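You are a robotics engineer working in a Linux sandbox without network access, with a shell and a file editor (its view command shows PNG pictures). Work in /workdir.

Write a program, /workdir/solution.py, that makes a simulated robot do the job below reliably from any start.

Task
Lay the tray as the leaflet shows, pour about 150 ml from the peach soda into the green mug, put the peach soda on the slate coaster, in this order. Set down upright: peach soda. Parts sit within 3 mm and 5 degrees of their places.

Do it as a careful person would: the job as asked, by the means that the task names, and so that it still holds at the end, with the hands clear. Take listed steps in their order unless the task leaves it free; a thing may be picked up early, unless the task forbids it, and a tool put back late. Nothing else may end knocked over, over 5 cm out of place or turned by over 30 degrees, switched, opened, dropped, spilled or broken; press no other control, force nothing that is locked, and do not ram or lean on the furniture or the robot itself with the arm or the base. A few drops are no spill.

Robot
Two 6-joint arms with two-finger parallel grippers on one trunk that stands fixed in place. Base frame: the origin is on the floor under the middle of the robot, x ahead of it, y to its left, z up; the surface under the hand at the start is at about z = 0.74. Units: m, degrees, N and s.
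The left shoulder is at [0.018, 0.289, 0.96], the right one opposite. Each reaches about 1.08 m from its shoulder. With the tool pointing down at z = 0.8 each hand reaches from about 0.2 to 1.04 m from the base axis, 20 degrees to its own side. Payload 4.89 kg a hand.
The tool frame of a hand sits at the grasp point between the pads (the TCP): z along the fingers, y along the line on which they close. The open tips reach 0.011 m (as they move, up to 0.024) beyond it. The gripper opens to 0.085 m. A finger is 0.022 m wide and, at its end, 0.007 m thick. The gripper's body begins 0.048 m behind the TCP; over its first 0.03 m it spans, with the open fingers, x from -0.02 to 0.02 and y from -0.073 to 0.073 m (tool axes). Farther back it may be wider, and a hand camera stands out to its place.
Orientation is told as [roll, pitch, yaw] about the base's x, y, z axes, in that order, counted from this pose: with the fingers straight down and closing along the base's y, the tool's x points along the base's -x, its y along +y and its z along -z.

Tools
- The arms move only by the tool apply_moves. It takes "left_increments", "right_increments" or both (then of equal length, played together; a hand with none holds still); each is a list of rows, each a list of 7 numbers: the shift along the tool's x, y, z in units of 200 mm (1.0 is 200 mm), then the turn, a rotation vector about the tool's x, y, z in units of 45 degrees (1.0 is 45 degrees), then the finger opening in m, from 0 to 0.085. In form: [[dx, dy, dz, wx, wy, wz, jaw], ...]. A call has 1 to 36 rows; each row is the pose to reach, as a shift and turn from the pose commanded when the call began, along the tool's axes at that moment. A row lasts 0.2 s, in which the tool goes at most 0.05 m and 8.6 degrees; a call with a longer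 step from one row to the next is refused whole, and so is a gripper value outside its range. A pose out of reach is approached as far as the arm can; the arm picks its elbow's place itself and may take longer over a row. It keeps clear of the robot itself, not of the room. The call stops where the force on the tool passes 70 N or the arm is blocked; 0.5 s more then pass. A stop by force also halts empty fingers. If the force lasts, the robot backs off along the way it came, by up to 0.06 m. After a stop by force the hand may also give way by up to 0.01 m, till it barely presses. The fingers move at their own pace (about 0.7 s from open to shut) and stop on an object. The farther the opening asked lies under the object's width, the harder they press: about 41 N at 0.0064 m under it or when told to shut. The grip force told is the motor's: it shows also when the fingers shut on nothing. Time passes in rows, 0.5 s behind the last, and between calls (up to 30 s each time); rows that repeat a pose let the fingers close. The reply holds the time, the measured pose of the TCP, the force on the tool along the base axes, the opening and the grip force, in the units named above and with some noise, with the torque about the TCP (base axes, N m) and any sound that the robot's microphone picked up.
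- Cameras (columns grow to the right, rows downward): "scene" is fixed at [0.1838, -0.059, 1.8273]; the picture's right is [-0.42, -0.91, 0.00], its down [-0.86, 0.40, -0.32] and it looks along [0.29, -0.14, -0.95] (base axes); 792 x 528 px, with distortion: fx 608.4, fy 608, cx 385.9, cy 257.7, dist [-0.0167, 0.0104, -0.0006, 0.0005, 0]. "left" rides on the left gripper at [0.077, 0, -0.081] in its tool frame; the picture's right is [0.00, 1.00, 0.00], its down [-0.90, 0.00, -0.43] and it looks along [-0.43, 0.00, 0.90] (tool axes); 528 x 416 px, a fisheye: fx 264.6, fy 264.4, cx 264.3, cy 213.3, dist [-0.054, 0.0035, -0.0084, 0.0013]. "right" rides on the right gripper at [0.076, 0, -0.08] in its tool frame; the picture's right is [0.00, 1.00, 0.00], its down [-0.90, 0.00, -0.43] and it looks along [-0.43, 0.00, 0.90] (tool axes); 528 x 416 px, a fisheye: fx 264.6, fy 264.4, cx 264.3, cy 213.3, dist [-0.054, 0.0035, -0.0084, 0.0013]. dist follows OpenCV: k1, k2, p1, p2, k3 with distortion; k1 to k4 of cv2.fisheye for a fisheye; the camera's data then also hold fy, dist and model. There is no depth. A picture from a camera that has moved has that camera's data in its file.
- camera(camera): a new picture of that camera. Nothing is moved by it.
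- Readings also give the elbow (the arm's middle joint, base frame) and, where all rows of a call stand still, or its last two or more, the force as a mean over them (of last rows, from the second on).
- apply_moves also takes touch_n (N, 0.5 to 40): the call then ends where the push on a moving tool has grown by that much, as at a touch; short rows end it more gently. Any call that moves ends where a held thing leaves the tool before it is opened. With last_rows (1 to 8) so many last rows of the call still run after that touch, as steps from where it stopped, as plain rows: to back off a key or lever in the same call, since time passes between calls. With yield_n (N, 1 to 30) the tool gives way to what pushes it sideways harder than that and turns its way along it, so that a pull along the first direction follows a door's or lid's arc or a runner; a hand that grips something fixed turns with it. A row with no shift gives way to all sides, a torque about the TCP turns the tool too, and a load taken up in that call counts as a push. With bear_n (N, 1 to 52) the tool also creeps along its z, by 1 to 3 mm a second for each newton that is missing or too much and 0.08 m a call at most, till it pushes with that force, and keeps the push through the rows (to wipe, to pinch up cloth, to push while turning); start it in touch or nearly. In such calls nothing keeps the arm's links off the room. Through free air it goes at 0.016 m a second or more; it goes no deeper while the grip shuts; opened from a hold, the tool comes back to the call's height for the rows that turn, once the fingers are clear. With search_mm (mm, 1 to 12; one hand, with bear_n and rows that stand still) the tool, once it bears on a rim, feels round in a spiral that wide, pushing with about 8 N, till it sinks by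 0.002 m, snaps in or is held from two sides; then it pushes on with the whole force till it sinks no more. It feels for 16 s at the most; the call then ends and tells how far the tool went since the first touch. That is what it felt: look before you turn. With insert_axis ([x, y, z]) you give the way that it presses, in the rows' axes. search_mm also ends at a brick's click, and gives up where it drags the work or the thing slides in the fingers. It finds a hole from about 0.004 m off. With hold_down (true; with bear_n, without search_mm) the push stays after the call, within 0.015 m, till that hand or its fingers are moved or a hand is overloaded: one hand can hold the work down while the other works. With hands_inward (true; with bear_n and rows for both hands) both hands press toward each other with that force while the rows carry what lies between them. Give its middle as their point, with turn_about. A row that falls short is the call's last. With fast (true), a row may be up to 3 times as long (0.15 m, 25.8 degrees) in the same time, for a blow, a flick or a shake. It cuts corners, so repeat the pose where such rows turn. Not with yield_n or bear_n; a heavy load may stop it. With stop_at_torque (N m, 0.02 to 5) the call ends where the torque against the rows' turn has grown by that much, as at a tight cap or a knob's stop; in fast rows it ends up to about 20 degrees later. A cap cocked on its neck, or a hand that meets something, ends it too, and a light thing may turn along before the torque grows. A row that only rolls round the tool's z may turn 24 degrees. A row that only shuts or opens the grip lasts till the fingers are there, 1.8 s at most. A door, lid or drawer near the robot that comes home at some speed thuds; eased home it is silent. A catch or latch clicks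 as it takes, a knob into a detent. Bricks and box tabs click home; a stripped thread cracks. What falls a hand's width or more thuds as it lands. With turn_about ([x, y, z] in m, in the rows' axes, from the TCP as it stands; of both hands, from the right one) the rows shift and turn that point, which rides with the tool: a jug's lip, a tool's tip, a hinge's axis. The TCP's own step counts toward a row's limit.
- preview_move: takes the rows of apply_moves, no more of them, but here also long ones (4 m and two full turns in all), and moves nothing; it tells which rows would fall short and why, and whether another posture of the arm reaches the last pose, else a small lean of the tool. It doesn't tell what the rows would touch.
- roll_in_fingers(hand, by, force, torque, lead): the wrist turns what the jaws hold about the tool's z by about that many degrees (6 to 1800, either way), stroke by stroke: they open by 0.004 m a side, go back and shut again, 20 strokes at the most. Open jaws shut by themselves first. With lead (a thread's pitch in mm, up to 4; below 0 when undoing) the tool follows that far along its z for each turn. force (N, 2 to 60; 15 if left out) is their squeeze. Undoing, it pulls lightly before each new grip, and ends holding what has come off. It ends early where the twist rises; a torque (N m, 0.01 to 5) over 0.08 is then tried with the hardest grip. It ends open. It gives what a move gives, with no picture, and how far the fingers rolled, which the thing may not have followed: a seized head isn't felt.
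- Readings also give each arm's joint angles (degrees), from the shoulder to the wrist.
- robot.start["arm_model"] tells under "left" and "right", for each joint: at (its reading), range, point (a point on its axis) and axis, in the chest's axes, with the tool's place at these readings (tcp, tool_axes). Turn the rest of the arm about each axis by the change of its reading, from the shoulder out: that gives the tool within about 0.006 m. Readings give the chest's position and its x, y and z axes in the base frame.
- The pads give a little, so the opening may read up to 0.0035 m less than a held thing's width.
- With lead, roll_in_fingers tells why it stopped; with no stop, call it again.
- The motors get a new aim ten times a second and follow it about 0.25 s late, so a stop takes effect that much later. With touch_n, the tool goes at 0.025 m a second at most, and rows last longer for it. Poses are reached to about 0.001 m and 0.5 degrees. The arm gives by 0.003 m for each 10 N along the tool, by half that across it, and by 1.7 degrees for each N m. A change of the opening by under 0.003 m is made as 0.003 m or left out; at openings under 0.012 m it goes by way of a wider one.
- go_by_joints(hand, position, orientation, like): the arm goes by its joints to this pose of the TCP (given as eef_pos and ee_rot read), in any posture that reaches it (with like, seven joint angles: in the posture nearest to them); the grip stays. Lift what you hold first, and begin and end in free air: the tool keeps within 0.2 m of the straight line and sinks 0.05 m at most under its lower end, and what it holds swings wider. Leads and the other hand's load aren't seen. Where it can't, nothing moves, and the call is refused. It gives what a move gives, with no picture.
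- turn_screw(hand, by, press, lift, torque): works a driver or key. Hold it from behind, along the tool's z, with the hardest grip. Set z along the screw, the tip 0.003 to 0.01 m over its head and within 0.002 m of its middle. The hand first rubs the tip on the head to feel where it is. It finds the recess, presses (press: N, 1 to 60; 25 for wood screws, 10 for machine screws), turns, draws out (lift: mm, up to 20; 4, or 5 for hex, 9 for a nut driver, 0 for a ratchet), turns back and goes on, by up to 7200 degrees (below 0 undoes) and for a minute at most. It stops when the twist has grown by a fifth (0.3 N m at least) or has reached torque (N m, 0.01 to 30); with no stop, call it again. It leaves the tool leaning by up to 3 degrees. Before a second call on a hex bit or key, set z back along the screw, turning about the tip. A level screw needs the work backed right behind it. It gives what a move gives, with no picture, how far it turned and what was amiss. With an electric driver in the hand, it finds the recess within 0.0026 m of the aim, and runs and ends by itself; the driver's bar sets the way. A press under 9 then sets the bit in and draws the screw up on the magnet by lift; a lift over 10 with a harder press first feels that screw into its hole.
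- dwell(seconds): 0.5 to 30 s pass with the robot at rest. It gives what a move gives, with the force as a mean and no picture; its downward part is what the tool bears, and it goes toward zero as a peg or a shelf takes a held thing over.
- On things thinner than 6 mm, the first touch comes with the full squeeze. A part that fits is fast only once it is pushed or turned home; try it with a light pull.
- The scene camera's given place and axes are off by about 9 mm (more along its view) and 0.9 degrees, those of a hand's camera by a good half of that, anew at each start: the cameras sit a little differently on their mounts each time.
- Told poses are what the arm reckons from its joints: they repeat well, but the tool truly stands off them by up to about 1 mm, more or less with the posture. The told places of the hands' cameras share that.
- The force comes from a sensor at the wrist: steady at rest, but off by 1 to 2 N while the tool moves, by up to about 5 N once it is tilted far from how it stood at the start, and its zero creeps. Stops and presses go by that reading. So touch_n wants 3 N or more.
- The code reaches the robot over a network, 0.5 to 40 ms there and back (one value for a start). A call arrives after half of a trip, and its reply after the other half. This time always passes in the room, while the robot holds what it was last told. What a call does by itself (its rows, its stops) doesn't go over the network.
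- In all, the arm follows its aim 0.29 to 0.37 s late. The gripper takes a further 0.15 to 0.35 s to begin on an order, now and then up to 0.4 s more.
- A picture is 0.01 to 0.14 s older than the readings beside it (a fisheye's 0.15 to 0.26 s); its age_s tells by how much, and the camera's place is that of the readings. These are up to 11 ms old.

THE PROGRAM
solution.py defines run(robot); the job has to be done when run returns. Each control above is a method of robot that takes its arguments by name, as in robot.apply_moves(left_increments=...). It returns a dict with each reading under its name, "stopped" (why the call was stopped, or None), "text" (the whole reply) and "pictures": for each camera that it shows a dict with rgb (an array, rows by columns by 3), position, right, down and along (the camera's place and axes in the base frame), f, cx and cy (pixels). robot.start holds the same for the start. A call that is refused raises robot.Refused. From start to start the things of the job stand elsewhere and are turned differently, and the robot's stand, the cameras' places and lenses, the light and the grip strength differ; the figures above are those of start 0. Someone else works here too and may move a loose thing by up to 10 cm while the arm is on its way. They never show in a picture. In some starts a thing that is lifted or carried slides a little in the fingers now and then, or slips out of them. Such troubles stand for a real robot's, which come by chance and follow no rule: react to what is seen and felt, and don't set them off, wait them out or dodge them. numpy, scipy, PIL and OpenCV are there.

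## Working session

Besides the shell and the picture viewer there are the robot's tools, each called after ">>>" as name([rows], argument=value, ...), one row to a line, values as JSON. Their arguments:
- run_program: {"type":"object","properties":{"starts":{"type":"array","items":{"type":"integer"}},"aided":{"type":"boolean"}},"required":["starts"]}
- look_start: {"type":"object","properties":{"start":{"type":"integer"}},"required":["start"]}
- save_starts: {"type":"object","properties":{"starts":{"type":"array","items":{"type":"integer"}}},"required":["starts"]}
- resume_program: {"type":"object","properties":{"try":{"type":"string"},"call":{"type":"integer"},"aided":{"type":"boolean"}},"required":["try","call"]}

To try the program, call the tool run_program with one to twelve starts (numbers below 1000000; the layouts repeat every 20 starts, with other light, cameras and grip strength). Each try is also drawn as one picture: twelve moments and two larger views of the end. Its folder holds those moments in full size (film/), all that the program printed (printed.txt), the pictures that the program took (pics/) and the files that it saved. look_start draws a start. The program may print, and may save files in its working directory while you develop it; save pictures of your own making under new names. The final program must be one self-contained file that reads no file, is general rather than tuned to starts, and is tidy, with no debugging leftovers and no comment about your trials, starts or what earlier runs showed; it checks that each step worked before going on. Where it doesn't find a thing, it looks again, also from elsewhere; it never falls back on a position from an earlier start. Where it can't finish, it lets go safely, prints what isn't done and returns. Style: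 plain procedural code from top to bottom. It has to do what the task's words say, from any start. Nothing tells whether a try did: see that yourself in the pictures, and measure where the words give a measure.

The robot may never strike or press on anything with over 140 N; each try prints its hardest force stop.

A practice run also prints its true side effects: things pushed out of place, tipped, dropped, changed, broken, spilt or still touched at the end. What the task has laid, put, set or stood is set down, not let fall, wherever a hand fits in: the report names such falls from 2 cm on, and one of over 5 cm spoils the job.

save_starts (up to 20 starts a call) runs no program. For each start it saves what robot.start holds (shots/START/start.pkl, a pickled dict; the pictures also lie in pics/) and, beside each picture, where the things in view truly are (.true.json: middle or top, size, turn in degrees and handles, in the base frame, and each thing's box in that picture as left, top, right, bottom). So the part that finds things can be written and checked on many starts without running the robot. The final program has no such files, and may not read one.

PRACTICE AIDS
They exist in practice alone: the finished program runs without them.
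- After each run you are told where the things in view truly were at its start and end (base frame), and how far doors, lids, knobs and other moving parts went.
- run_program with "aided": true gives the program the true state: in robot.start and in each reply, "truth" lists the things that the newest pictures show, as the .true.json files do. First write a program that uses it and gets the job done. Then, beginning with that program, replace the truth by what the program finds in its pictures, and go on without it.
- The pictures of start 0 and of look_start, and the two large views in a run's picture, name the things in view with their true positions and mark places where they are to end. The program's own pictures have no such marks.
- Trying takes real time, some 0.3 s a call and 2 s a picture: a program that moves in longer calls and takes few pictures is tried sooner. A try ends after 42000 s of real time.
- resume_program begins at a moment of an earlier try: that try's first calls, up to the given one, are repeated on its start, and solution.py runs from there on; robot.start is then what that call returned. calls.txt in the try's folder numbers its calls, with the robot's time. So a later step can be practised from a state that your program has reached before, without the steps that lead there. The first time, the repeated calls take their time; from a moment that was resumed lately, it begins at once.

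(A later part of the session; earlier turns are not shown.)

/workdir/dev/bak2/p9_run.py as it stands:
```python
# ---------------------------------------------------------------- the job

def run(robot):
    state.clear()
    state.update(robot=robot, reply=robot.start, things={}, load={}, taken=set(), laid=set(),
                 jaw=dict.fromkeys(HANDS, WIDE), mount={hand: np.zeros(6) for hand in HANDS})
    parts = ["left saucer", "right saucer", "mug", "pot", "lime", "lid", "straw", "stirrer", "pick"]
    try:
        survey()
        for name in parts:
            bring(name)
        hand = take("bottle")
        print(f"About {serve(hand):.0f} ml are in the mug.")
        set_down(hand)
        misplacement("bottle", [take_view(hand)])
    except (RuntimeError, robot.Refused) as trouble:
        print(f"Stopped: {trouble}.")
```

```bash
cd /workdir/dev; cat p7_lay.py
```

```text
# ---------------------------------------------------------------- choosing a grip

# For each kind: its width in the jaws; the openings before and in the grip; the height of the pinch on
# it and the pinch's distance from the fingertips; how deep it sinks into its seat, and how much of that
# may seem to be missing; the hand's yaws relative to it; the turns that make no difference to it; the
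# leans of the hand to choose from.
Grip = namedtuple("Grip", "width wide tight height depth seat play yaws turns leans")
ALL_ROUND, FROM_ABOVE = tuple(range(0, 360, 15)), (0, 15, 30)
GRIPS = {"saucer": Grip(0.078, WIDE, 0.073, 0.012, 0.006, 0.005, 0.002, ALL_ROUND, ALL_ROUND, (0, 15)),
         "mug": Grip(0.0735, WIDE, 0.067, 0.078, 0.018, 0.012, 0.005, (165, 180, 195), (0,), FROM_ABOVE),
         "pot": Grip(0.062, WIDE, 0.056, 0.037, 0.015, 0.012, 0.005, ALL_ROUND, ALL_ROUND, FROM_ABOVE),
         "lime": Grip(0.0067, 0.035, 0.0063, 0.014, 0.009, 0.024, 0.006, (0, 180), (0, 180), FROM_ABOVE),
         "lid": Grip(0.016, 0.045, 0.011, 0.025, 0.008, 0.008, 0.004, ALL_ROUND, ALL_ROUND, (0, 15)),
         "straw": Grip(0.008, 0.035, 0.003, 0.147, 0.018, 0.026, 0.012, ALL_ROUND, ALL_ROUND, FROM_ABOVE),
         "stirrer": Grip(0.018, 0.04, 0.013, 0.132, 0.015, 0.026, 0.012, ALL_ROUND, ALL_ROUND, FROM_ABOVE),
         "pick": Grip(0.015, 0.04, 0.010, 0.084, 0.012, 0.026, 0.012, ALL_ROUND, ALL_ROUND, FROM_ABOVE),
         "bottle": Grip(0.0575, WIDE, 0.051, 0.088, 0.015, 0.0, 0.015, ALL_ROUND, ALL_ROUND, (65,))}
SHAFT_GRIP = GRIPS["straw"]._replace(wide=0.03)
# Lean and yaw, in a lying stick's axes, of the grips from which the hand can stand it up.
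LYING_GRIPS = ((45, [0]), (55, [0]), (65, [0]), (75, [0]), (-65, [180]), (-75, [180]))
BASES = {"mug": ("left saucer", SAUCER_FLOOR * UP), "pot": ("right saucer", SAUCER_FLOOR * UP),
         "lime": ("mug", MUG_RIM * X + MUG_HEIGHT * UP), "lid": ("pot", (POT_HEIGHT - LID_PLUG) * UP),
         "bottle": ("coaster", COASTER_HEIGHT * UP)}


def grip_of(name):
    return GRIPS[kind_of(name)]


def goal_of(name):
    """The place where a thing is to end."""
    things = state["things"]
    tray = things["tray"]
    if name in RECESSES:
        return combined(tray, (np.r_[RECESSES[name], RECESS_FLOOR], np.eye(3)))
    if name in SOCKETS:
        return combined(tray, (np.r_[SOCKETS[name], SOCKET_FLOOR], np.eye(3)))
    base, offset = BASES[name]
    point = (things[base][0] + goal_of(base)[0]) / 2 if base in RECESSES else things[base][0]
    return point + tray[1] @ offset, tray[1] @ turn(UP, 90.0 * (name == "mug"))


def grip_poses(hand, grip, place, yaws, lean):
    """Poses in which a hand grips a thing at a place, for yaws and a lean counted in the thing's own axes.

    A lying stick is pinched with the pads' lower corners.
    """
    point, axes = place
    pinch = point + (grip.height + 0.008 * abs(np.sin(np.radians(lean))) * (grip.depth < 0.01)) * axes[:, 2]
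    if tilt_of(place) < 8:
        axes = turn(UP, bearing(axes[:, 0]))
    tools = axes @ turn(UP, yaws) @ turn(Y, -lean) @ FINGERS_DOWN
    down = axes[:, 0] @ tools[0]
    from_tip = 0.011 * np.sign(down[0].round(3)) * X - grip.width / 2 * down if is_lying(place) else -grip.depth * UP
    return facing_poses(hand, np.array([pose_of(pinch - tool @ (fingertip(grip.width) * UP + from_tip), tool)
                                        for tool in tools]))


def way_out(name, poses):
    """The shift that takes open fingers well clear of a thing."""
    return 0.125 * UP - 0.03 * tool_axes(poses)[..., 2] if name == "bottle" else 0.085 * UP


def seats_of(name):
    """A thing itself and what it sits in: the fingers clear these by the way it is gripped."""
    seats = {"mug": ["left saucer"], "pot": ["right saucer"], "lime": ["dish", "mug"], "lid": ["pot"]}
    return name, *seats.get(name, [])


def grip_costs(hand, name, poses):
    return awkwardness(hand, poses, grip_of(name).wide, seats_of(name), way_out(name, poses))


def plan_grip(name, place, blocked=()):
    """The cost, hand, lean and yaw that suit best both to take a thing and to set it down."""
    grip, options = grip_of(name), []
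    ways = LYING_GRIPS if is_lying(place) else [(lean, grip.yaws) for lean in grip.leans]
    for hand in HANDS:
        for lean, yaws in ways:
            poses = grip_poses(hand, grip, place, yaws, lean)
            setting = grip_costs(hand, name, grip_poses(hand, grip, goal_of(name), ALL_ROUND, lean))
            for yaw, pose, cost in zip(yaws, poses, grip_costs(hand, name, poses)):
                cost += min(setting[(yaw + spin) % 360 // 15] for spin in grip.turns)
                cost += sum(10 for tried in blocked if abs(wrap(pose[3] - tried[3], 180)) + 2 * abs(pose[4] - tried[4]) < 35)
                cost += 0.12 * (abs(lean) - ways[0][0]) + 4 * (name == "bottle" and hand == "left")
                options.append((cost, hand, lean, yaw))
    return min(options)


# ---------------------------------------------------------------- finding what has fallen

def middle_of(name, place):
    """The middle of a stick; the foot of any other thing."""
    return place[0] + STICK_LENGTH.get(name, 0.0) / 2 * place[1][:, 2]


def laid_down(name, middle, along):
    """The place of a lying stick, with its x downward."""
    left = unit(np.cross(UP, along))
    return middle - STICK_LENGTH[name] / 2 * along, np.stack([np.cross(left, along), left, along], 1)


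def shaft_of(name, place):
    return place[0] + np.outer(np.linspace(0, STICK_LENGTH[name]), place[1][:, 2])


def lies_on_table(name, place):
    return middle_of(name, place)[2] < TABLE + 0.0105


def fallen_guesses(name, views, middle, span):
    """Places where the colours in the views suit a thing that has fallen on the table or the tray."""
    guesses = []
    for level in TABLE + np.array([0.0, TRAY_FLOOR, TRAY_WALL]):
        for _, (point, axes) in likely_places(kind_of(name), views, level, middle, span, count=3):
            if name == "pick":
                guesses += [laid_down(name, point + 0.005 * UP - 0.038 * along, along)
                            for along in heading(bearing(axes[:, 0]) + np.arange(0, 360, 20))]
            elif name in STICK_LENGTH:
                guesses.append(laid_down(name, point + 0.005 * UP, axes[:, 0]))
            else:
                guesses.append(with_handle((point, axes), views)[0] if name == "mug" else (point, axes))
    return [guess for guess in guesses if is_free(name, guess)]


def fit_fallen(name, guess, views):
    """Fit a thing's outline at any height and slope. Returns the place and how well it fits."""
    if name in STICK_LENGTH and not is_lying(guess):
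        return refined(name, guess, views)
    outline = OUTLINES[kind_of(name)]
    place, share = fit_outline(outline, guess, views, np.diag([0.005, 0.005, 0.01, 0.12, 0.12, 0.15]),
                               (9, 6, 4, 2.5), middle_of(name, guess))
    if name in STICK_LENGTH:
        middle, along = middle_of(name, place), place[1][:, 2]
        place = laid_down(name, middle, along)
        if lies_on_table(name, place):
            slope = (GRIPS[name].width / 2 - STICK_RADIUS) / GRIPS[name].height
            middle = np.r_[middle[:2], TABLE + STICK_RADIUS + slope * STICK_LENGTH[name] / 2]
            place, share = refined(name, laid_down(name, middle, unit(heading(bearing(along)) + slope * UP)), views)
        shaft = shaft_of(name, place)
        share *= shaft[:, 2].min() > TABLE - 0.002
        share *= name != "straw" or colour_share(views, "steel", shaft[None])[0] > 0.2
    elif tilt_of(place) < 8:
        upright = place[0], turn(UP, bearing(place[1][:, 0]))
        place, share = fit_outline(outline, upright, views, ON_TABLE + np.diag([0, 0, 0.005, 0, 0, 0]))
    return place, share * is_free(name, (middle_of(name, place), place[1]))


def best_fallen(name, guesses, views, least):
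    fits = sorted([fit_fallen(name, guess, views) for guess in guesses], key=lambda fit: -fit[1])
    return fits[0][0] if fits[0][1] > least else None


def views_round(point):
    """Views of a point from three sides, taken by the nearer hand."""
    hand = min(HANDS, key=lambda side: norm(point - arm_base(side)))
    return [look_down(hand, point - 0.035 * heading(yaw), yaw=yaw)
            for yaw in arm_heading(hand, point) + np.array([-115, 0, 115])]


def find_fallen(hand, name, left_at):
    """Find a thing that has left a hand at a point, however it lies now."""
    things = state["things"]
    known = [things.pop(name), goal_of(name)]

    def found(seen):
        place = best_fallen(name, known + fallen_guesses(name, seen[-1:], *WHOLE_TABLE), seen[-1:], 0.5)
        if place:
            middle = middle_of(name, place)
            views = views_round(middle)
            place = best_fallen(name, [place, *known, *fallen_guesses(name, views, middle[:2], 0.2)], views, 0.56)
        if place:
            things[name] = place
        return bool(place)

    look_around(name, found, [look_down(hand, left_at)])
    if name == "straw" and is_lying(things[name]):
        both_ways = things[name], laid_down(name, middle_of(name, things[name]), -things[name][1][:, 2])
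        things[name] = min(both_ways, key=lambda place: norm(place[0] - left_at))


# ---------------------------------------------------------------- taking

def follow_block(views):
    """Refine the block's place, and with it the places of the sticks in it."""
    things = state["things"]
    block, share = fit_outline(block_outline, things["block"], views, ON_TABLE / 5)
    if share > 0.5:
        for name in set(STICK_LENGTH) - set(state["taken"]):
            things[name] = combined(block, relative(things["block"], things[name]))
        things["block"] = block


def close_in(name, blocked):
    """Bring a hand up to a thing till two views in a row show it there. Returns the hand and its grip pose."""
    things, grip = state["things"], grip_of(name)
    for attempt in range(6):
        cost, hand, lean, yaw = plan_grip(name, things[name], blocked)
        lying = name in STICK_LENGTH and is_lying(things[name])
        if lying and (cost > (99 if attempt else 15) or not lies_on_table(name, things[name])):
            lay_in_the_open(name)
            continue
        if cost >= 100:
            raise RuntimeError(f"no hand can bring the {name} to its place")
        park(OTHER[hand])
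        state["jaw"][hand], planned = grip.wide, things[name][0]
        pose = grip_poses(hand, grip, things[name], [yaw], lean)[0]
        travel(hand, shifted(pose, way_out(name, pose)), rest=3)
        for nearer in (True, False):
            views = [take_view(hand)]
            if name in STICK_LENGTH and name not in state["taken"]:
                follow_block(views)
            if not still_there(name, views, 0.3 if lying else 0.55):
                if name in state["taken"]:
                    find_fallen(hand, name, planned)
                else:
                    find_again(hand, name, views)
                break
            if norm(things[name][0] - planned) > 0.02:
                break
            pose = grip_poses(hand, grip, things[name], [yaw], lean)[0]
            if not nearer:
                return hand, pose
            go(hand, [shifted(pose, way_out(name, pose) * 0.6)], rest=3)
    raise RuntimeError(f"the {name} could not be seen from close by")


def between_pads(hand, name):
    """A thing's place in the tool's axes once the pads have centred it."""
    point, axes = relative(measured(hand), state["things"][name])
    height, flat = grip_of(name).height, np.array([1.0, 0.0, 1.0])
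    up = unit(axes[:, 2] * flat)
    left = unit(np.cross(up, {"mug": axes[:, 0], "lime": axes[:, 0] * flat}.get(name, np.cross(Y, up))))
    return (point + height * axes[:, 2]) * flat - height * up, np.stack([np.cross(left, up), left, up], 1)


def is_holding(hand):
    """Whether the jaws press on something of the width that they were shut for."""
    return reading(hand, "grip_force") > 0.6 and abs(reading(hand, "opening") - state["width"][hand]) < 0.0045


def squeeze(hand, name, grip):
    """Shut the jaws on a thing. The lime's grip is so light that the jaws may stop short of it at first."""
    set_jaw(hand, grip.tight)
    for _ in range(12):
        if name != "lime" or reading(hand, "grip_force") > 1.4:
            return
        set_jaw(hand, grip.width + 0.007)
        set_jaw(hand, grip.tight)


def grasp(hand, name, grip, pose):
    """Feel down to a grip pose, shut the jaws and lift. Returns whether the hand has got the thing."""
    state["width"][hand] = grip.width
    for _ in range(2):
        touched = move(hand, [shifted(pose, way_out(name, pose) / 2), pose], step=0.005, touch_n=6)
        short = measured(hand)[0][2] - pose[2]
        if not touched or short < 0.003:
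            go(hand, [shifted(pose, (short + 0.001) * UP) if touched else pose], rest=1)
            squeeze(hand, name, grip)
            break
    if is_holding(hand):
        state["load"][hand] = name, between_pads(hand, name)
        state["taken"][name] = pose
        go(hand, [shifted(pose, (0.02 + grip.seat) * UP)], step=0.012)
        return True
    set_jaw(hand, grip.wide)
    go(hand, [shifted(pose, way_out(name, pose))], step=0.02)
    return False


def take(name):
    """Grip a thing and lift it clear. Returns the hand that holds it."""
    blocked = []
    for _ in range(4):
        hand, pose = close_in(name, blocked)
        if grasp(hand, name, grip_of(name), pose):
            return hand
        blocked.append(pose)
    raise RuntimeError(f"the {name} could not be gripped")


def shaft_pinches(hand, name, place):
    """Poses in which a hand pinches a lying stick somewhere along its shaft, and their costs."""
    poses = np.concatenate([grip_poses(hand, SHAFT_GRIP._replace(height=height), place, [yaw], sign * lean)
                            for height in np.arange(0.008, GRIPS[name].height - 0.025, 0.005)
                            for lean in range(45, 136, 15) for sign, yaw in ((1, 0), (-1, 180))])
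    costs = [awkwardness(hand, poses, opening, [name], way_out(name, poses)) for opening in (0.012, SHAFT_GRIP.wide)]
    return poses, np.max(costs, 0) + 60 * norm(poses[:, :2] - middle_of(name, place)[:2])


def open_places(name):
    """Places for a lying stick on the spots from which other things were taken, the handiest first."""
    posts = posts_in_room([name])
    places = [laid_down(name, np.r_[pose[:2], TABLE + STICK_RADIUS], along)
              for pose in state["taken"].values() for along in heading(np.arange(120, 241, 30))]
    return sorted((place for place in places if is_free(name, place)
                   and (cdist(shaft_of(name, place)[:, :2], posts[:, :2]) - posts[:, 3]).min() > 0.025),
                  key=lambda place: plan_grip(name, place)[0])


def lay_in_the_open(name):
    """Move a fallen stick to where a hand has room to take it by its top."""
    here, options = {hand: shaft_pinches(hand, name, state["things"][name]) for hand in HANDS}, []
    for place in open_places(name)[:6]:
        for hand, (poses, costs) in here.items():
            ends, end_costs = shaft_pinches(hand, name, place)
            options += [(cost, hand, pose, end) for cost, pose, end in zip(costs + end_costs, poses, ends) if cost < 100]
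    if not options:
        raise RuntimeError(f"the {name} lies where no hand can take it")
    _, hand, pose, end = min(options, key=lambda option: option[0])
    park(OTHER[hand])
    state["jaw"][hand] = SHAFT_GRIP.wide
    travel(hand, shifted(pose, way_out(name, pose)))
    if grasp(hand, name, SHAFT_GRIP, pose):
        travel(hand, shifted(end, 0.03 * UP))
        move(hand, [end], step=0.003, touch_n=3)
        let_go(hand)
    find_fallen(hand, name, state["things"][name][0])


def follow_bottle(hand, view):
    """See whether the bottle has slid or turned between the pads."""
    place, closing, still = combined(view["tool"], state["load"][hand][1]), view["tool"][1][:, 1], np.zeros(3)
    across, _, up = place[1].T
    freedom = np.array([np.r_[0.004 * up, still], np.r_[0.001 * closing, still], np.r_[0.0005 * across, still],
                        np.r_[still, 0.12 * closing], np.r_[still, 0.002 * across]]).T
    seen, share = search_outline(held_bottle_outline, place, [view], freedom, (14, 6, 2.5),
                                 place[0] + GRIPS["bottle"].height * up)
    point, axes = relative(place, seen)
    if share > 0.5 and (abs(point[2]) > 0.003 or tilt_of((point, axes)) > 2.5):
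        change = point * [1, 0, 1], turn(Y, np.degrees(np.arcsin(axes[0, 2])))
        state["load"][hand] = "bottle", combined(state["load"][hand][1], change)


def follow_slide(hand, view):
    """See whether a low thing has slid down in the fingers."""
    name, held = state["load"][hand]
    place, closing, still = combined(view["tool"], held), view["tool"][1][:, 1], np.zeros(3)
    freedom = np.array([np.r_[0.004 * UP, still], np.r_[0.001 * closing, still],
                        np.r_[still, 0.02 * closing * (name != "lime")], np.r_[still, 0.03 * UP * (name == "mug")]]).T
    height = grip_of(name).height
    pinch = place[0] + height * place[1][:, 2]
    (point, axes), share = fit_outline(OUTLINES[kind_of(name)], place, [view], freedom, (12, 5, 2.5), pinch)
    slide = point + height * axes[:, 2] - pinch
    if share > 0.45 and slide[2] < -0.0015:
        state["load"][hand] = name, relative(view["tool"], (point - (slide @ closing) * closing, axes))


def check_load(hand):
    """Make sure that the hand still holds its thing, and see how. Returns the view that this took."""
    name, view = state["load"][hand][0], take_view(hand)
    if not is_holding(hand):
        raise RuntimeError(f"the {name} has slipped out of the fingers")
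    if name == "bottle":
        follow_bottle(hand, view)
    elif name not in STICK_LENGTH:
        follow_slide(hand, view)
    return view


# ---------------------------------------------------------------- setting down

def pose_for(hand, goal, yaw):
    """The pose near a yaw in which the hand has its load at a goal."""
    name, (point, axes) = state["load"][hand]
    pose = pose_of(goal[0], goal[1] @ axes.T)
    pose[3] = yaw + wrap(pose[3] - yaw, 360 / len(grip_of(name).turns))
    return shifted(pose, -tool_axes(pose) @ point)


def best_yaw(hand, goal):
    name = state["load"][hand][0]
    poses = facing_poses(hand, np.array([pose_for(hand, goal, yaw) for yaw in grip_of(name).turns]))
    return poses[np.argmin(grip_costs(hand, name, poses) + np.abs(poses[:, 3] - current_pose(hand)[3]) / 300), 3]


def check_seat(hand, name, views):
    """Refine the place where a thing is to go. Returns False if that has been moved away."""
    things, base = state["things"], "coaster" if name == "bottle" else "tray"
    before = things[base]
    if base == "tray" and abs(current_pose(hand)[4]) > 35:
        return True  # a hand that leans so far sees too little of the tray
    if not still_there(base, views, 0.3):
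        find_again(hand, base, views)
        return False
    if name == "bottle" and norm(things[base][0] - before[0]) < 0.012:
        things[base] = before  # this flat view tells less than the one from above did
    if name == "lime":
        still_there("mug", views)
    return True


def lower(hand, pose, play):
    """Lower the load till it touches, and dab round that spot till it sinks into its seat. Returns whether it did."""
    name = state["load"][hand][0]
    seat, deepest = grip_of(name).seat, -0.002 if name == "lime" else -0.008
    move(hand, [np.r_[pose[:2], measured(hand)[0][2], pose[3:]], shifted(pose, (seat + 0.005) * UP)], step=0.004, touch_n=4)
    for count in range(1, 25 if name in STICK_LENGTH else 9):
        aim = shifted(pose, 0.0013 * np.sqrt(count - 1) * heading(137.5 * count))
        if count > 1:
            clear = np.r_[0.0, 0.0, max(measured(hand)[0][2] - pose[2], seat) + 0.004]
            go(hand, [np.r_[measured(hand)[0][:2], pose[2] + clear[2], pose[3:]], shifted(aim, clear)])
        move(hand, [shifted(aim, deepest * UP)], step=0.002, touch_n=4)
        if not is_holding(hand):
            raise RuntimeError(f"the {name} has slipped out of the fingers")
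        if measured(hand)[0][2] - pose[2] < play:
            return True
    return False


def let_go(hand):
    """Open the fingers where the load stands and draw them clear."""
    name, held = state["load"].pop(hand)
    state["things"][name] = combined(measured(hand), held)
    set_jaw(hand, grip_of(name).wide)
    pose = current_pose(hand)
    go(hand, [shifted(pose, way_out(name, pose))], step=0.025, rest=3)


def set_down(hand):
    """Carry the load to its place, seat it there and let go."""
    name = state["load"][hand][0]
    grip = grip_of(name)
    for leeway in (1.0, 1.25, 1.5, 1.75):
        yaw, above = best_yaw(hand, goal_of(name)), (grip.seat + 0.025) * UP
        travel(hand, shifted(pose_for(hand, goal_of(name), yaw), above), rest=3, eased=name == "bottle")
        if not check_seat(hand, name, [check_load(hand)]):
            continue
        if lower(hand, pose_for(hand, goal_of(name), yaw), leeway * grip.play):
            let_go(hand)
            point, axes = state["things"][name]
            state["things"][name] = np.r_[point[:2], goal_of(name)[0][2]], turn(UP, bearing(axes[:, 0]))
            return
        go(hand, [shifted(current_pose(hand), 0.025 * UP)], step=0.02)
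    raise RuntimeError(f"the {name} does not go into its place")


def misplacement(hand, name):
    """Look how far a thing that was set down is from its place, in parts of what is allowed."""
    things, pose, goal = state["things"], current_pose(hand), goal_of(name)[0]
    if name == "bottle":
        views = [look_down(hand, goal, 1.05)]
    elif abs(pose[4]) > 35 or norm(pose[:2] - goal[:2]) > 0.03:
        views = [look_down(hand, goal, goal[2] + STICK_LENGTH.get(name, 0.05) + 0.08)]
    else:
        views = [take_view(hand)]
    still_there("coaster" if name == "bottle" else "tray", views, 0.3)
    if name in STICK_LENGTH:
        things[name] = goal_of(name)
    if not still_there(name, views, 0.55 if name in STICK_LENGTH else 0.4):
        find_fallen(hand, name, goal)
    place = relative(goal_of(name), things[name])
    turned = abs(wrap(bearing(place[1][:, 0]), 180)) if name in ("mug", "lime") else 0.0
    off = norm(middle_of(name, place)[:2]) / (0.007 if name == "bottle" else 0.003)
    return max(off, turned / 5, tilt_of(place) / 7)


def straighten(hand, name):
    """Stand a stick that leans in its socket upright, by shutting the jaws on it along its lean."""
    grip, yaw = GRIPS[name], current_pose(hand)[3]
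    along = bearing(state["things"][name][1][:, 2]) + 90
    poses = grip_poses(hand, grip, goal_of(name), ALL_ROUND, 0)
    costs = grip_costs(hand, name, poses)
    pose = poses[np.argmin(costs + np.abs(wrap(poses[:, 3] - along, 180)) / 5 + np.abs(poses[:, 3] - yaw) / 200)]
    if costs.min() < 100:
        state["jaw"][hand] = grip.wide
        travel(hand, shifted(pose, 0.06 * UP))
        if not move(hand, [pose], step=0.005, touch_n=5):
            set_jaw(hand, grip.width - 0.002)
            set_jaw(hand, grip.width + 0.004)
            set_jaw(hand, grip.wide)
        go(hand, [shifted(pose, 0.06 * UP)], step=0.02, rest=3)


def settle(hand, name):
    """The misplacement of a thing that was set down; of a leaning stick, after it has been straightened."""
    error = misplacement(hand, name)
    for _ in range(8):
        if name in STICK_LENGTH and 0.65 < error < 2:
            straighten(hand, name)
            error = misplacement(hand, name)
    return error


def bring(name):
    """Take a thing to its place, and again where it does not sit well."""
    for allowed in (0.42 if name in RECESSES else 0.6, 0.7, 0.85, 1.0):
        hand = next(iter(state["load"]), None) or take(name)
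        set_down(hand)
        if settle(hand, name) < (1.0 if name in STICK_LENGTH else allowed):
            state["laid"].add(name)
            return
    raise RuntimeError(f"the {name} does not stay at its place")


def review(allowed_lean):
    """Look over the light parts again and put them right. A stick may rock over well after it was let go."""
    for _ in range(8):
        all_well = True
        for name in ("lime", "straw", "stirrer", "pick", "lid"):
            hand = min(HANDS, key=lambda side: norm(goal_of(name)[0] - arm_base(side)))
            error = misplacement(hand, name)
            if name in SOCKETS and allowed_lean < error < 2:
                straighten(hand, name)
                error, all_well = settle(hand, name), False
            if error > 1.2:
                state["laid"].discard(name)
                despite_slips(bring, name)
                all_well = False
        if all_well:
            return
        wait(20)
    raise RuntimeError("a part does not stay at its place")
```

```bash
cd /workdir/dev; cat p8_pour.py p9_run.py
```

```text
# ---------------------------------------------------------------- pouring

WANTED_ML, MUG_FLOOR, FOAM_SECONDS = 150.0, 0.01, 10.0
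# The bottle's lip by its tilt: how far it stays short of the mug's middle, and how high over the rim.
LIP_TILTS = (0, 30, 50, 65, 75, 85, 95)
LIP_SHORT = (0.06, 0.025, 0.006, 0.006, 0.006, 0.006, 0.008)
LIP_HIGH = (0.23, 0.16, 0.09, 0.046, 0.03, 0.021, 0.018)
SAFE_TILT, FIRST_TILT, LAST_TILT, ML_PER_DEGREE = 55.0, 66.0, 105.0, 18.0


def mug_radius(height):
    return np.interp(height, [MUG_FLOOR, MUG_HEIGHT], [0.0284, 0.0339])


def wall_blueness(view, heights):
    """How blue the mug's far wall looks along rings at these heights, away from the lime."""
    mug = state["things"]["mug"][0]
    around = heading(bearing(mug - camera_pose(view)[0]) - SIDE[view["hand"]] * np.linspace(-20, 50, 29))
    wall = mug + mug_radius(heights)[:, None, None] * around + heights[:, None, None] * UP
    return sample(view["image"], project(view, wall)) @ [0.0, -0.55, 1.0]


def ml_in_mug(view, empty):
    """The amount in the mug, from the height up to which its wall looks bluer than in the empty mug.

    The stream and its drops are bluer too, so the least changed part of each ring counts.
    """
    heights = np.arange(0.002, 0.0855, 0.0005)
    change = np.percentile(wall_blueness(view, heights) - wall_blueness(empty, heights), 30, axis=1)
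    steps = [min(change[k - 8:k].mean(), np.median(change[:k]) + 0.04) - change[k + 1:k + 9].mean()
             for k in range(8, len(heights) - 8)]
    if max(steps) < 0.03:
        return 0.0
    wet_below = np.cumsum(np.clip(change / 0.04 - 1, -1, 1))[8:-8]
    k = 8 + int(np.argmax(steps + 0.0003 * wet_below))
    wet, dry = change[k - 8:k - 4].mean(), change[k + 5:k + 9].mean()
    level = heights[k - 6] + 0.0005 * (np.clip((change[k - 6:k + 7] - dry) / max(wet - dry, 0.01), 0, 1).sum() - 0.5)
    return max(1e6 * np.pi * mug_radius((level + MUG_FLOOR) / 2) ** 2 * (level - MUG_FLOOR), 1.0)


def pouring_poses(hand, yaw, tilts):
    """The poses in which the bottle is tilted so far toward yaw, its lip over the mug and beside the lime."""
    _, (point, axes) = state["load"][hand]
    aim = state["things"]["mug"][0] + MUG_HEIGHT * UP - 0.004 * SIDE[hand] * heading(yaw + 90)
    poses = []
    for tilt in tilts:
        lip = aim - np.interp(tilt, LIP_TILTS, LIP_SHORT) * heading(yaw) + np.interp(tilt, LIP_TILTS, LIP_HIGH) * UP
        pose = pose_of(lip, turn(UP, yaw) @ turn(Y, tilt) @ axes.T)
        poses.append(shifted(pose, -tool_axes(pose) @ (point + axes @ [BOTTLE_MOUTH, 0.0, BOTTLE_HEIGHT])))
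    return np.array(poses)


def tilt_bottle(hand, yaw, tilt, rest=0):
    start = tilt_of(combined(measured(hand), state["load"][hand][1]))
    tilts = np.linspace(start, tilt, 2 + int(abs(tilt - start) / 7))[1:]
    go(hand, pouring_poses(hand, yaw, tilts), step=0.049, swing=8.4, rest=rest)


def pouring_yaw(hand):
    def cost(yaw):
        poses = pouring_poses(hand, yaw, LIP_TILTS)
        return awkwardness(hand, poses, state["jaw"][hand], ["mug"], 0.0 * UP).max() + abs(abs(yaw) - 50) / 10
    return min(-SIDE[hand] * np.arange(20, 61, 5), key=cost)


def watch(watcher, point, busy):
    """Look at a point from its side with the free hand, clear of the other hand's busy poses."""
    side = SIDE[watcher]
    poses = np.array([pose_at(point + [ahead, side * aside, 1.3 * aside - 0.02], 0, 0, -side * 30)
                      for aside in np.arange(0.11, 0.2, 0.01) for ahead in (0.04, 0.07, 0.01)])
    room = clearance(watcher, poses, hand_balls(WIDE), other_poses=busy)
    return look_from(watcher, poses[np.argmax(np.minimum(room, 0.02) - (slack(watcher, poses) < 0))])


def pour(hand, yaw, empty, tilt, poured):
    """Tilt the bottle on, watching the level, till the mug holds enough; then tilt back. Returns the last tilt."""
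    tilt_bottle(hand, yaw, tilt)
    history = [(state["reply"]["t"] - 0.8, poured)] * 2
    while True:
        check_load(hand)
        seen = ml_in_mug(take_view(OTHER[hand]), empty)
        level_lost = poured > 0.6 * WANTED_ML and seen < poured - 20
        poured = np.clip(seen, poured - 3, poured + 35)
        history.append((state["reply"]["t"], poured))
        rate = max((poured - history[-3][1]) / (history[-1][0] - history[-3][0]), 0.0)
        missing = WANTED_ML + 1.5 - poured
        if missing <= 0.45 * rate or level_lost or tilt >= LAST_TILT or len(history) > 60:
            break
        wanted_rate = np.clip((missing - 1.1 * rate) / 1.5, 10, 20)
        tilt += np.clip(0.75 * rate / ML_PER_DEGREE + 0.5 * (wanted_rate ** 0.5 - rate ** 0.5), -1.5, 2.5)
        tilt_bottle(hand, yaw, tilt)
    tilt_bottle(hand, yaw, SAFE_TILT)
    return tilt


def serve(name):
    """Take the bottle and pour the wanted amount into the mug."""
    hand = take(name)
    yaw, watcher = pouring_yaw(hand), OTHER[hand]
    travel(hand, pouring_poses(hand, yaw, [0])[0], eased=True)
    view = watch(watcher, state["things"]["mug"][0] + MUG_HEIGHT * UP, pouring_poses(hand, yaw, LIP_TILTS))
    if not still_there("mug", [view], 0.4):
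        raise RuntimeError("the mug is not under the bottle")
    try:
        check_load(hand)
        tilt_bottle(hand, yaw, SAFE_TILT, rest=2)
        check_load(hand)
        tilt_bottle(hand, yaw, SAFE_TILT)
        empty, tilt, poured = take_view(watcher), FIRST_TILT, 0.0
        for _ in range(3):
            if poured < WANTED_ML - 15:
                tilt = pour(hand, yaw, empty, tilt, poured) - 3
                poured = ml_in_mug(take_view(watcher), empty)
            if poured < WANTED_ML - 15:
                wait(FOAM_SECONDS)
                poured = ml_in_mug(take_view(watcher), empty)
    finally:
        if is_holding(hand):
            tilt_bottle(hand, yaw, 0)
    print(f"About {poured:.0f} ml are in the mug.")
    if poured < 0.7 * WANTED_ML:
        raise RuntimeError("too little soda came out of the bottle")
    park(watcher)


# ---------------------------------------------------------------- the job

def despite_slips(work, name):
    """Do some work with a thing. Where that slips out of the fingers, find it and begin again."""
    for _ in range(4):
        try:
            return work(name)
        except RuntimeError:
            emptied = [hand for hand in state["load"] if not is_holding(hand)]
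            if not emptied:
                raise
        print(f"The {name} slipped out of the fingers.")
        state["load"].clear()
        find_fallen(emptied[0], name, measured(emptied[0])[0])
    raise RuntimeError(f"the {name} keeps slipping out of the fingers")


def put_back(hand):
    """Set what a hand holds down where it was taken from."""
    name = state["load"][hand][0]
    pose = state["taken"][name]
    park(OTHER[hand])
    travel(hand, shifted(pose, (grip_of(name).seat + 0.025) * UP), eased=True)
    lower(hand, pose, grip_of(name).play + 0.005)
    let_go(hand)


def run(robot):
    state.clear()
    state.update(robot=robot, reply=robot.start, things={}, load={}, width={}, taken={}, laid=set(),
                 jaw=dict.fromkeys(HANDS, WIDE), mount={hand: np.zeros(6) for hand in HANDS})
    parts = "left saucer", "right saucer", "mug", "pot", "lime", "lid", "straw", "stirrer", "pick"
    steps = [(f"lay the {name}", despite_slips, bring, name) for name in parts]
    steps += [("check the tray", review, 0.68), ("pour the soda", despite_slips, serve, "bottle"),
              ("put the bottle on the coaster", despite_slips, bring, "bottle"), ("the last check", review, 0.8)]
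    try:
        survey()
        while steps:
            _, work, *arguments = steps[0]
            work(*arguments)
            steps.pop(0)
        print("The tray is laid, the soda is poured and the bottle stands on the coaster.")
    except (RuntimeError, robot.Refused) as trouble:
        print(f"Stopped, as {trouble}. Not done: {', '.join(step[0] for step in steps)}.")
    try:
        for hand in list(state["load"]):
            put_back(hand)
        for hand in HANDS:
            park(hand)
    except (RuntimeError, robot.Refused) as trouble:
        print(f"The hands stay where they are, as {trouble}.")
```

```bash
cd /workdir/dev; cat hooks.py; cat lib.py; cat sl.sh; cat t2.py
```

```text
# ======== dev hooks
import pickle, time, traceback
np.set_printoptions(precision=1,suppress=True,linewidth=200)
DEV={'n':0,'truth':None,'last':{}}
NM={'saucer':'cork saucer','pot':'olive pot','lid':'olive pot lid','mug':'green mug','lime':'lime slice','block':'straw block','coaster':'slate coaster','bottle':'peach soda','tray':'drinks tray','straw':'steel straw','stirrer':'stirrer','pick':'olive pick'}
MID={'saucer':(0,0,.008),'pot':(0,0,.025),'lid':(0,0,.016),'mug':(.0175,0,.044),'lime':(0,0,0),'block':(0,0,.018),'coaster':(0,0,.004),'bottle':(0,0,.107),'tray':(0,0,.0205),'straw':(0,0,.08),'stirrer':(0,0,.0705),'pick':(0,0,.0465)}
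def log(*a):
    with open('log.txt','a') as f: print(f"{state['reply'].get('t',0):6.1f}",*a,file=f)
def versus(name,place=None):
    k=kind_of(name); place=state['things'].get(name) if place is None else place
    if place is None: return 'none'
    if k not in NM: return f"{place[0]*1000}"
    c=place[0]+place[1]@MID[k]; L=[t for t in DEV['truth'] or [] if t['name']==NM[k] and 'centre' in t]
    s=f"{c*1000} tilt {tilt_of(place):.1f} yaw {bearing(place[1][:,0]):.1f}"
    if not L: return s
    t=min(L,key=lambda t:norm(t['centre']-c))
    return s+f" | err {(c-t['centre'])*1000} ttilt {t['tilt']}"+(f" tyaw {t['yaw']}" if k in('mug','lime') else '')
def wrapped(fn,after=None,before=None):
    f=globals()[fn]
    def g(*a,**k):
        if before: before(*a,**k)
        r=f(*a,**k)
        if after: after(r,*a,**k)
        return r
    globals()[fn]=g
def take_view(hand):
    r=state['robot'].camera(camera=hand); DEV['n']+=1; DEV['truth']=r.get('truth')
    pickle.dump({'hand':hand,'picture':dict(r['pictures'][hand]),'reply':{k:v for k,v in state['reply'].items() if k not in('pictures','truth')},'truth':r.get('truth'),
                 'state':{k:v for k,v in state.items() if k not in('robot','reply')}},open(f"v{DEV['n']}.pkl",'wb'))
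    log(f"view v{DEV['n']}",hand)
    for t in DEV['truth'] or []:
        if 'centre' in t and 'saucer' not in t['name'] and 'slat' not in t['name']:
            o=DEV['last'].get(t['name']); DEV['last'][t['name']]=np.array(t['centre'])
            if o is not None and norm(o-t['centre'])>0.004 and t['name'] not in [NM[kind_of(n)] for n in set(state['taken'])-state['laid']]+[DEV.get('cur')]: log('!!MOVED',t['name'],o*1000,t['centre'],t['tilt'])
    return make_view(hand,r['pictures'][hand])
def _mv(r,hand,corners,**k):
    DEV['truth']=state['reply'].get('truth')
    if hand in state['load']:
        n,held=state['load'][hand]; c=combined(measured(hand),held); c=c[0]+c[1]@MID[kind_of(n)]
        L=[t for t in DEV['truth'] or [] if t['name']==NM[kind_of(n)] and 'centre' in t]
        if L:
            t=min(L,key=lambda t:norm(t['centre']-c)); d=(t['centre']-measured(hand)[0])@measured(hand)[1]*1000
            if DEV.get('inhand',(0,))[0]==n and norm(d-DEV['inhand'][1])>1.9: log('!!SLID',n,d-DEV['inhand'][1],'ttilt',t['tilt'])
            DEV['inhand']=n,d
    elif not state['load']: DEV.pop('inhand',0)
    snd=[l for l in state['reply']['text'].split('\n') if not l.startswith(('left_','right_','chest','t:','left joints','right joints'))and 'as much as was asked' not in l and l.strip()]
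    if r or snd or 'touch_n' in k: log('  move',hand,'off',(measured(hand)[0]-corners[-1][:3])*1000,'F',reading(hand,'ft_force'),'TOUCH' if r and 'as much as' in r else '','!!'+' '.join(snd)[:300] if snd else '')
wrapped('move',_mv)
wrapped('fit_outline',lambda r,*a,**k:DEV.update(q=r[1]))
wrapped('set_jaw',lambda r,hand,o:log('  jaw',hand,round(o*1000,1),round(r*1000,1),'N',reading(hand,'grip_force')))
wrapped('calibrate',lambda r,hand,*a:log('calibrate',hand,state['mount'][hand]*1000,round(r[1],2)))
wrapped('spot',lambda r,name,*a,**k:log('spot',name,r,versus(name)))
wrapped('still_there',lambda r,name,*a,**k:log('  there' if r else '!!NOT there',name,f"q {DEV['q']:.2f}",versus(name)))
wrapped('plan_grip',lambda r,name,*a:len(a)>1 and log('plan',name,round(r[0]),r[1:]))
wrapped('search_outline',lambda r,*a,**k:DEV.update(q=r[1]))
wrapped('best_fallen',lambda r,name,g,v,l:log('!!fallen',name,len(v),versus(name,r) if r else None))
wrapped('take',lambda r,name:DEV.update(cur=NM[kind_of(name)]))
wrapped('check_load',lambda r,hand,*a:log('  load',state['load'][hand][0],f"q {DEV['q']:.2f}",'d',(state['load'][hand][1][0]-DEV['held'])*1000,versus(state['load'][hand][0],combined(measured(hand),state['load'][hand][1]))),lambda hand,*a:DEV.update(held=state['load'][hand][1][0]))
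wrapped('lower',lambda r,hand,pose,*a:log('  lower' if r else '!!lower failed',(measured(hand)[0]-pose[:3])*1000,pose[3:]))
wrapped('misplacement',lambda r,hand,name,*a:log('SITS' if r<.6 else '!!SITS NOT',name,round(r,2),(state['things'][name][0]-goal_of(name)[0])*1000,f"tilt {tilt_of(state['things'][name]):.1f}"))
wrapped('route',lambda r,hand,*a:log('  route',hand,len(r),'z',round(r[0][2],3),'to',r[-1]*[1000,1000,1000,1,1,1]))
wrapped('ml_in_mug',lambda r,*a:log('  ML',round(r,1),'real',round(time.time()-DEV['t0'])))
wrapped('tilt_bottle',lambda r,h,y,b,**k:log('  tilt',round(b,1),'real',round(time.time()-DEV['t0'])))
DEV['t0']=time.time()
_run=run
def run(robot):
    _run(robot); log('END')
import glob,pickle,sys,types,os
import numpy as np, cv2
np.set_printoptions(suppress=True,precision=2,linewidth=220)
s=types.ModuleType('s')
exec(compile(''.join(open(f).read() for f in sorted(glob.glob('/workdir/dev/p[0-9]_*.py'))),'sol','exec'),s.__dict__)
s.state.update(mount={h:np.zeros(6) for h in s.HANDS},things={},pose={},jaw={})
def load(f):
    d=pickle.load(open(f,'rb'))
    if 'picture' not in d:
        r=dict(d['reading']); h='right' if any(k in f for k in('trayR','sau','pot','lid','bot')) else 'left'
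        A=np.array([d['right'],d['down'],d['along']]).T@np.linalg.inv(np.array([[0,1,0],[-.9026,0,-.4305],[-.4305,0,.9026]]).T)
        r.update({h+'_eef_pos':d['position']-A@[.077,0,-.081],h+'_ee_rot':s.Rotation.from_matrix(A@s.FINGERS_DOWN).as_euler('xyz',degrees=True),h+'_opening':.085})
        d={'hand':h,'picture':d,'reply':r,'truth':r.get('truth')}
    s.state['reply']=d['reply']; v=s.make_view(d['hand'],d['picture']); v['truth']=d['truth']; v['d']=d; return v
def truths(views):
    T={}
    for v in views:
        for t in v['truth'] or []:
            if 'centre' in t: T[(t['name'],round(t['centre'][1],1) if 'saucer' in t['name'] else 0)]=t
    return list(T.values())
def bgr(v,k=150): return np.clip(v['image'][...,::-1]*k,0,255).astype(np.uint8).copy()
def draw(v,curves,centre,half=60,k=5,gain=1.6):
    u=s.project(v,centre).astype(int); x0,y0=max(u[0]-half,0),max(u[1]-half,0)
    im=cv2.resize(cv2.convertScaleAbs(v['d']['picture']['rgb'][y0:y0+2*half,x0:x0+2*half,::-1],alpha=gain),None,fx=k,fy=k,interpolation=cv2.INTER_CUBIC)
    for P,col in curves:
        for p in (s.project(v,P)-[x0,y0]+0.5)*k: cv2.circle(im,(int(p[0]),int(p[1])),1+(k>3),col,-1)
    return im
def mount0():
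    c=pickle.load(open('/workdir/dev/cal0.pkl','rb')); s.state['mount']={'left':np.array(c[0])[:6],'right':np.array(c[1])[:6]}
def outline_pts(v,outline,place): return place[0]+outline((s.camera_pose(v)[0]-place[0])@place[1])[:,0]@place[1].T
from mont import mont
def loadv(run,n):
    d=pickle.load(open(f'/workdir/runs/{run}/v{n}.pkl','rb')); s.state.update(d['state']); return load(f'/workdir/runs/{run}/v{n}.pkl')
def views_before(run,pat):
    import re
    out=[];n=None
    for l in open(f'/workdir/runs/{run}/log.txt'):
        m=re.search(r'view v(\d+)',l)
        if m: n=int(m.group(1))
        elif re.search(pat,l) and n not in out: out.append(n)
    return out
def tru(v,name): return [t for t in v['truth'] if t['name']==name and 'centre' in t][0]
def drops(pat='014_*'):
    import re
    for d in sorted(glob.glob('/workdir/runs/'+pat)):
        for l in open(d+'/log.txt'):
            m=re.search(r'view v(\d+)',l)
            if m: n=int(m.group(1))
            if '!!FAILED' in l: name=re.search(r'FAILED (\w+ saucer|\w+)',l).group(1)
            if '!!lies' in l: yield d.split('/')[-1],n,name,eval(l.split('!!lies')[1])
def parts(hand,poses):
    _, end, knuckle, wrist, facing = s.arm_joints(hand, poses)
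    out = end - s.arm_base(hand)
    fold = s.SIDE[hand] * (s.tool_axes(poses)[:, :, 2] * s.heading(facing + 90)).sum(1)
    return np.array([s.norm(out),(out * s.heading(facing)).sum(1),np.minimum(wrist[:, 0], knuckle[:, 0]),fold,poses[:, 3] - facing]).T
#!/bin/bash
# sl.sh run from-regex to-regex : compact slice of a log
sed -n "/$2/,/$3/p" /workdir/runs/$1/log.txt | grep -v -E "route|slat|plan |fallen [a-z]+ 1 |there tray" | awk '$2=="view"{v=$3;next}{print v,$0}' | sed -E 's/ +/ /g; s/\[ /[/g; s/the commanded pose is now the measured one//' | cut -c1-${4:-150}
from lib import *
import time
for d in sorted(glob.glob('../runs/01[34]_*')):
    run=d.split('/')[-1]; line=run[-2:]
    for n in views_before(run,'load bottle')[:2]:
        v=loadv(run,n); h=v['hand']; t=tru(v,'peach soda'); pl=s.combined(v['tool'],s.state['load'][h][1]); c=v['tool'][1][:,1]; up=pl[1][:,2]; z=np.zeros(3)
        F=np.array([np.r_[.004*up,z],np.r_[.001*c,z],np.r_[.001*np.cross(c,up),z],np.r_[z,.15*c],np.r_[z,.002*np.cross(c,up)]]).T
        t0=time.time(); p,q=s.search_outline(s.bottle_outline,pl,[v],F,(14,6,2.5),pl[0]+.085*up)
        line+=f" | q {q:.2f} tilt {s.tilt_of(pl):.0f}>{s.tilt_of(p):.1f} true {t['tilt']} err {(p[0]+.107*p[1][:,2]-t['centre'])@pl[1]*1000} {time.time()-t0:.2f}s"
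    print(line)
```

```bash
cd /workdir/dev; ./sl.sh 018_start114 'take.*bottle' 'ZZZZ' 200 | head -120
```

```text
(no output)
```

```bash
cd /workdir/dev; ./sl.sh 018_start114 'plan bottle' 'END' 190 | head -90; cat ../runs/018_start114/printed.txt
```

```text
v71 628.4 there bottle q 0.80 [461.6 -410.9 847.5] tilt 0.0 yaw -2.3 | err [-0.4 -1.9 0.5] ttilt 0
v72 630.2 there bottle q 0.83 [461.4 -410.9 847.9] tilt 0.0 yaw -2.3 | err [-0.6 -1.9 0.9] ttilt 0
v72 634.6 move right off [-0.5 -0.5 0.1] F [-0.7 -0.5 0.3] 
v72 638.2 jaw right 51.0 58.0 N 18.6
v73 651.7 there mug q 0.90 [622.7 90.4 797.3] tilt 0.0 yaw 90.6 | err [0.7 1.4 0.3] ttilt 0 tyaw 90.0
v74 651.7 load bottle q 0.38 d [0. 0. 0.] [573.9 20. 964.7] tilt 0.3 yaw 50.1 | err [-1.1 -2. 21.7] ttilt 1
v74 654.9 tilt 55.0 real 780
v75 654.9 load bottle q 0.44 d [0. 0. 0.] [554.8 -1.7 864.4] tilt 54.8 yaw 49.4 | err [10.8 12.3 14.4] ttilt 53
v75 656.2 !!SLID bottle [3.6 -0.4 -0.4] ttilt 38
v75 656.2 tilt 55.0 real 784
v77 658.8 tilt 0 real 792
v78 670.2 !!MOVED green mug [622. 89. 797.] [0.621, 0.085, 0.797] 0
v78 670.2 load bottle q 0.31 d [0. 0. 0.] [714.1 -381.1 882.5] tilt 0.7 yaw -0.1 | err [-0.9 -0.1 24.5] ttilt 15
v78 670.2 there coaster q 0.53 [716.2 -381.2 744. ] tilt 0.0 yaw 11.2 | err [3.2 -0.2 0. ] ttilt 0
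v78 671.8 move right off [0.6 0.8 22.4] F [0.6 2.9 -1.2] TOUCH 
v78 672.9 move right off [0.6 -0. 35.6] F [0.4 3. -3.5] TOUCH 
v78 675.6 move right off [-0.5 0.3 35.4] F [-0.2 2. -4.6] TOUCH 
v78 678.3 move right off [0.9 -0.1 35.5] F [0. 2.2 -4.9] TOUCH 
v78 681.0 move right off [-0.3 0.1 35.4] F [0.5 2.4 -3.9] TOUCH 
v78 683.6 move right off [0.4 -0.2 35.4] F [-0.2 2.2 -5.1] TOUCH 
v78 686.3 move right off [0.2 -0.3 35.5] F [0.2 2.4 -4.4] TOUCH 
v78 689.0 move right off [-0.2 -0.1 35.3] F [0.2 2.4 -4.8] TOUCH 
v78 691.6 move right off [-0.1 -0.3 35.4] F [-0.1 2.7 -5.1] TOUCH 
v78 691.6 !!lower failed [3.1 0.9 27.4] [-0. 64.6 0. ]
v79 695.1 load bottle q 0.27 d [0. 0. 0.] [712.6 -380.9 882.3] tilt 0.5 yaw 0.0 | err [-1.4 0.1 24.3] ttilt 15
v79 695.1 there coaster q 0.63 [715.4 -381. 744. ] tilt 0.0 yaw 10.9 | err [2.4 -0. 0. ] ttilt 0
v79 696.8 move right off [0. -0. 22.3] F [0.8 1.9 0.1] TOUCH 
v79 698.0 move right off [0.5 -0.2 35.4] F [0.3 2.1 -3.3] TOUCH 
v79 700.6 move right off [0.4 0.5 35.3] F [0.4 2.4 -4.1] TOUCH 
v79 703.4 move right off [0.1 -0.1 35.2] F [0.2 2.2 -4.4] TOUCH 
v79 706.0 move right off [-0.1 -0.4 35.1] F [-0.4 2.5 -4.7] TOUCH 
v79 708.7 move right off [0.1 0.2 35. ] F [0.1 2.7 -4.6] TOUCH 
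v79 711.4 move right off [-0.2 -0.5 35.2] F [0.3 2.1 -4. ] TOUCH 
v79 714.0 move right off [0.5 0.6 35.1] F [0.3 2.5 -4.5] TOUCH 
v79 716.8 move right off [-0.3 -0.5 35.1] F [-0.1 2.6 -5.1] TOUCH 
v79 716.8 !!lower failed [2.9 0.7 27.1] [-0. 64.6 0. ]
v80 720.3 load bottle q 0.35 d [0. 0. 0.] [712.4 -381.4 881.8] tilt 0.6 yaw 0.3 | err [-1.6 -0.4 23.8] ttilt 14
v80 720.3 there coaster q 0.47 [713.8 -381.2 744. ] tilt 0.0 yaw 11.0 | err [0.8 -0.2 0. ] ttilt 0
v80 722.0 move right off [0.5 0.3 22.1] F [-0.1 2.4 -1.3] TOUCH 
v80 723.2 move right off [0.5 0.2 35.1] F [0.2 2.6 -3.6] TOUCH 
v80 725.8 move right off [0.4 -0.1 35.1] F [0. 2.2 -4.6] TOUCH 
v80 728.5 move right off [-0.2 0.5 35.1] F [0.3 2.5 -4.5] TOUCH 
v80 731.2 move right off [-0.4 -0.7 34.9] F [0.2 2.7 -4.5] TOUCH 
v80 733.9 move right off [0.9 -0.1 35.1] F [0. 2.5 -4.8] TOUCH 
v80 736.5 move right off [0.1 0.3 35. ] F [0.5 2.3 -4.3] TOUCH 
v80 739.2 move right off [-0.3 -0.2 34.8] F [-0.1 2.8 -4.2] TOUCH 
v80 742.0 move right off [-0.3 0.3 34.6] F [0.3 2. -4.6] TOUCH 
v80 742.0 !!lower failed [2.9 1.5 26.6] [-0. 64.6 0. ]
v81 745.5 load bottle q 0.30 d [0. 0. 0.] [711.8 -381. 881.9] tilt 0.2 yaw 0.0 | err [-1.2 0. 23.9] ttilt 13
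v81 745.5 there coaster q 0.60 [716.2 -381. 744. ] tilt 0.0 yaw 11.1 | err [3.2 -0. 0. ] ttilt 0
v81 747.1 move right off [0. -0.3 21.5] F [0.4 2.5 -3.8] TOUCH 
v81 748.2 move right off [0.3 -0.3 34.5] F [0.2 2.4 -4.5] TOUCH 
v81 750.8 move right off [0.2 0.2 34.7] F [-0.1 2.8 -4.8] TOUCH 
v81 753.5 move right off [0.3 -0. 34.7] F [0. 2.1 -4.6] TOUCH 
v81 756.2 move right off [-0.2 -0.1 34.6] F [0.1 2.7 -4.9] TOUCH 
v81 758.9 move right off [0.5 -0.3 34.7] F [-0.8 2.7 -5. ] TOUCH 
v81 761.6 move right off [-0.1 0. 34.8] F [-0.1 1.9 -4.8] TOUCH 
v81 764.3 move right off [-0.2 -0.2 34.4] F [-0.1 2.3 -4.8] TOUCH 
v81 766.9 move right off [0.5 0.5 34.3] F [-0.4 2.6 -4.9] TOUCH 
v81 766.9 !!lower failed [3.7 1.7 26.3] [-0. 64.6 0. ]
v81 774.3 move right off [0.3 0.2 19.9] F [-0.5 0. -3.8] TOUCH 
v81 775.3 move right off [0.2 -0.1 32.9] F [-0.4 0. -4.2] TOUCH 
v81 777.9 move right off [0.6 0.2 33.1] F [-0.4 0. -4.1] TOUCH 
v81 780.5 move right off [-0.3 -0.6 33.1] F [-0.5 -0.2 -3.8] TOUCH 
v81 783.1 move right off [-0.1 -0.1 32.9] F [-0.4 0. -3.9] TOUCH 
v81 785.7 move right off [0.4 0.2 32.7] F [-0.9 0.1 -4.1] TOUCH 
v81 788.3 move right off [-0.5 -0.4 32.9] F [-0.5 -0.2 -4.1] TOUCH 
v81 790.9 move right off [0.5 0.3 32.7] F [-0.9 0. -3.9] TOUCH 
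v81 793.5 move right off [-0.6 -0.5 32.7] F [-0.6 -0.2 -3.8] TOUCH 
v81 793.5 !!lower failed [2.6 0.7 24.7] [57.7 65. 0. ]
v81 795.3 jaw right 85.0 85.0 N 0.0
v81 802.4 END
drops ['straw', 'stirrer', 'pick']
The straw slipped out of the fingers.
The stirrer slipped out of the fingers.
FAILED stirrer the left hand did not get where it was sent (out of reach)
The pick slipped out of the fingers.
About 150 ml are in the mug.
Stopped, as the bottle does not go into its place. Not done: put the bottle on the coaster, the last check.
```

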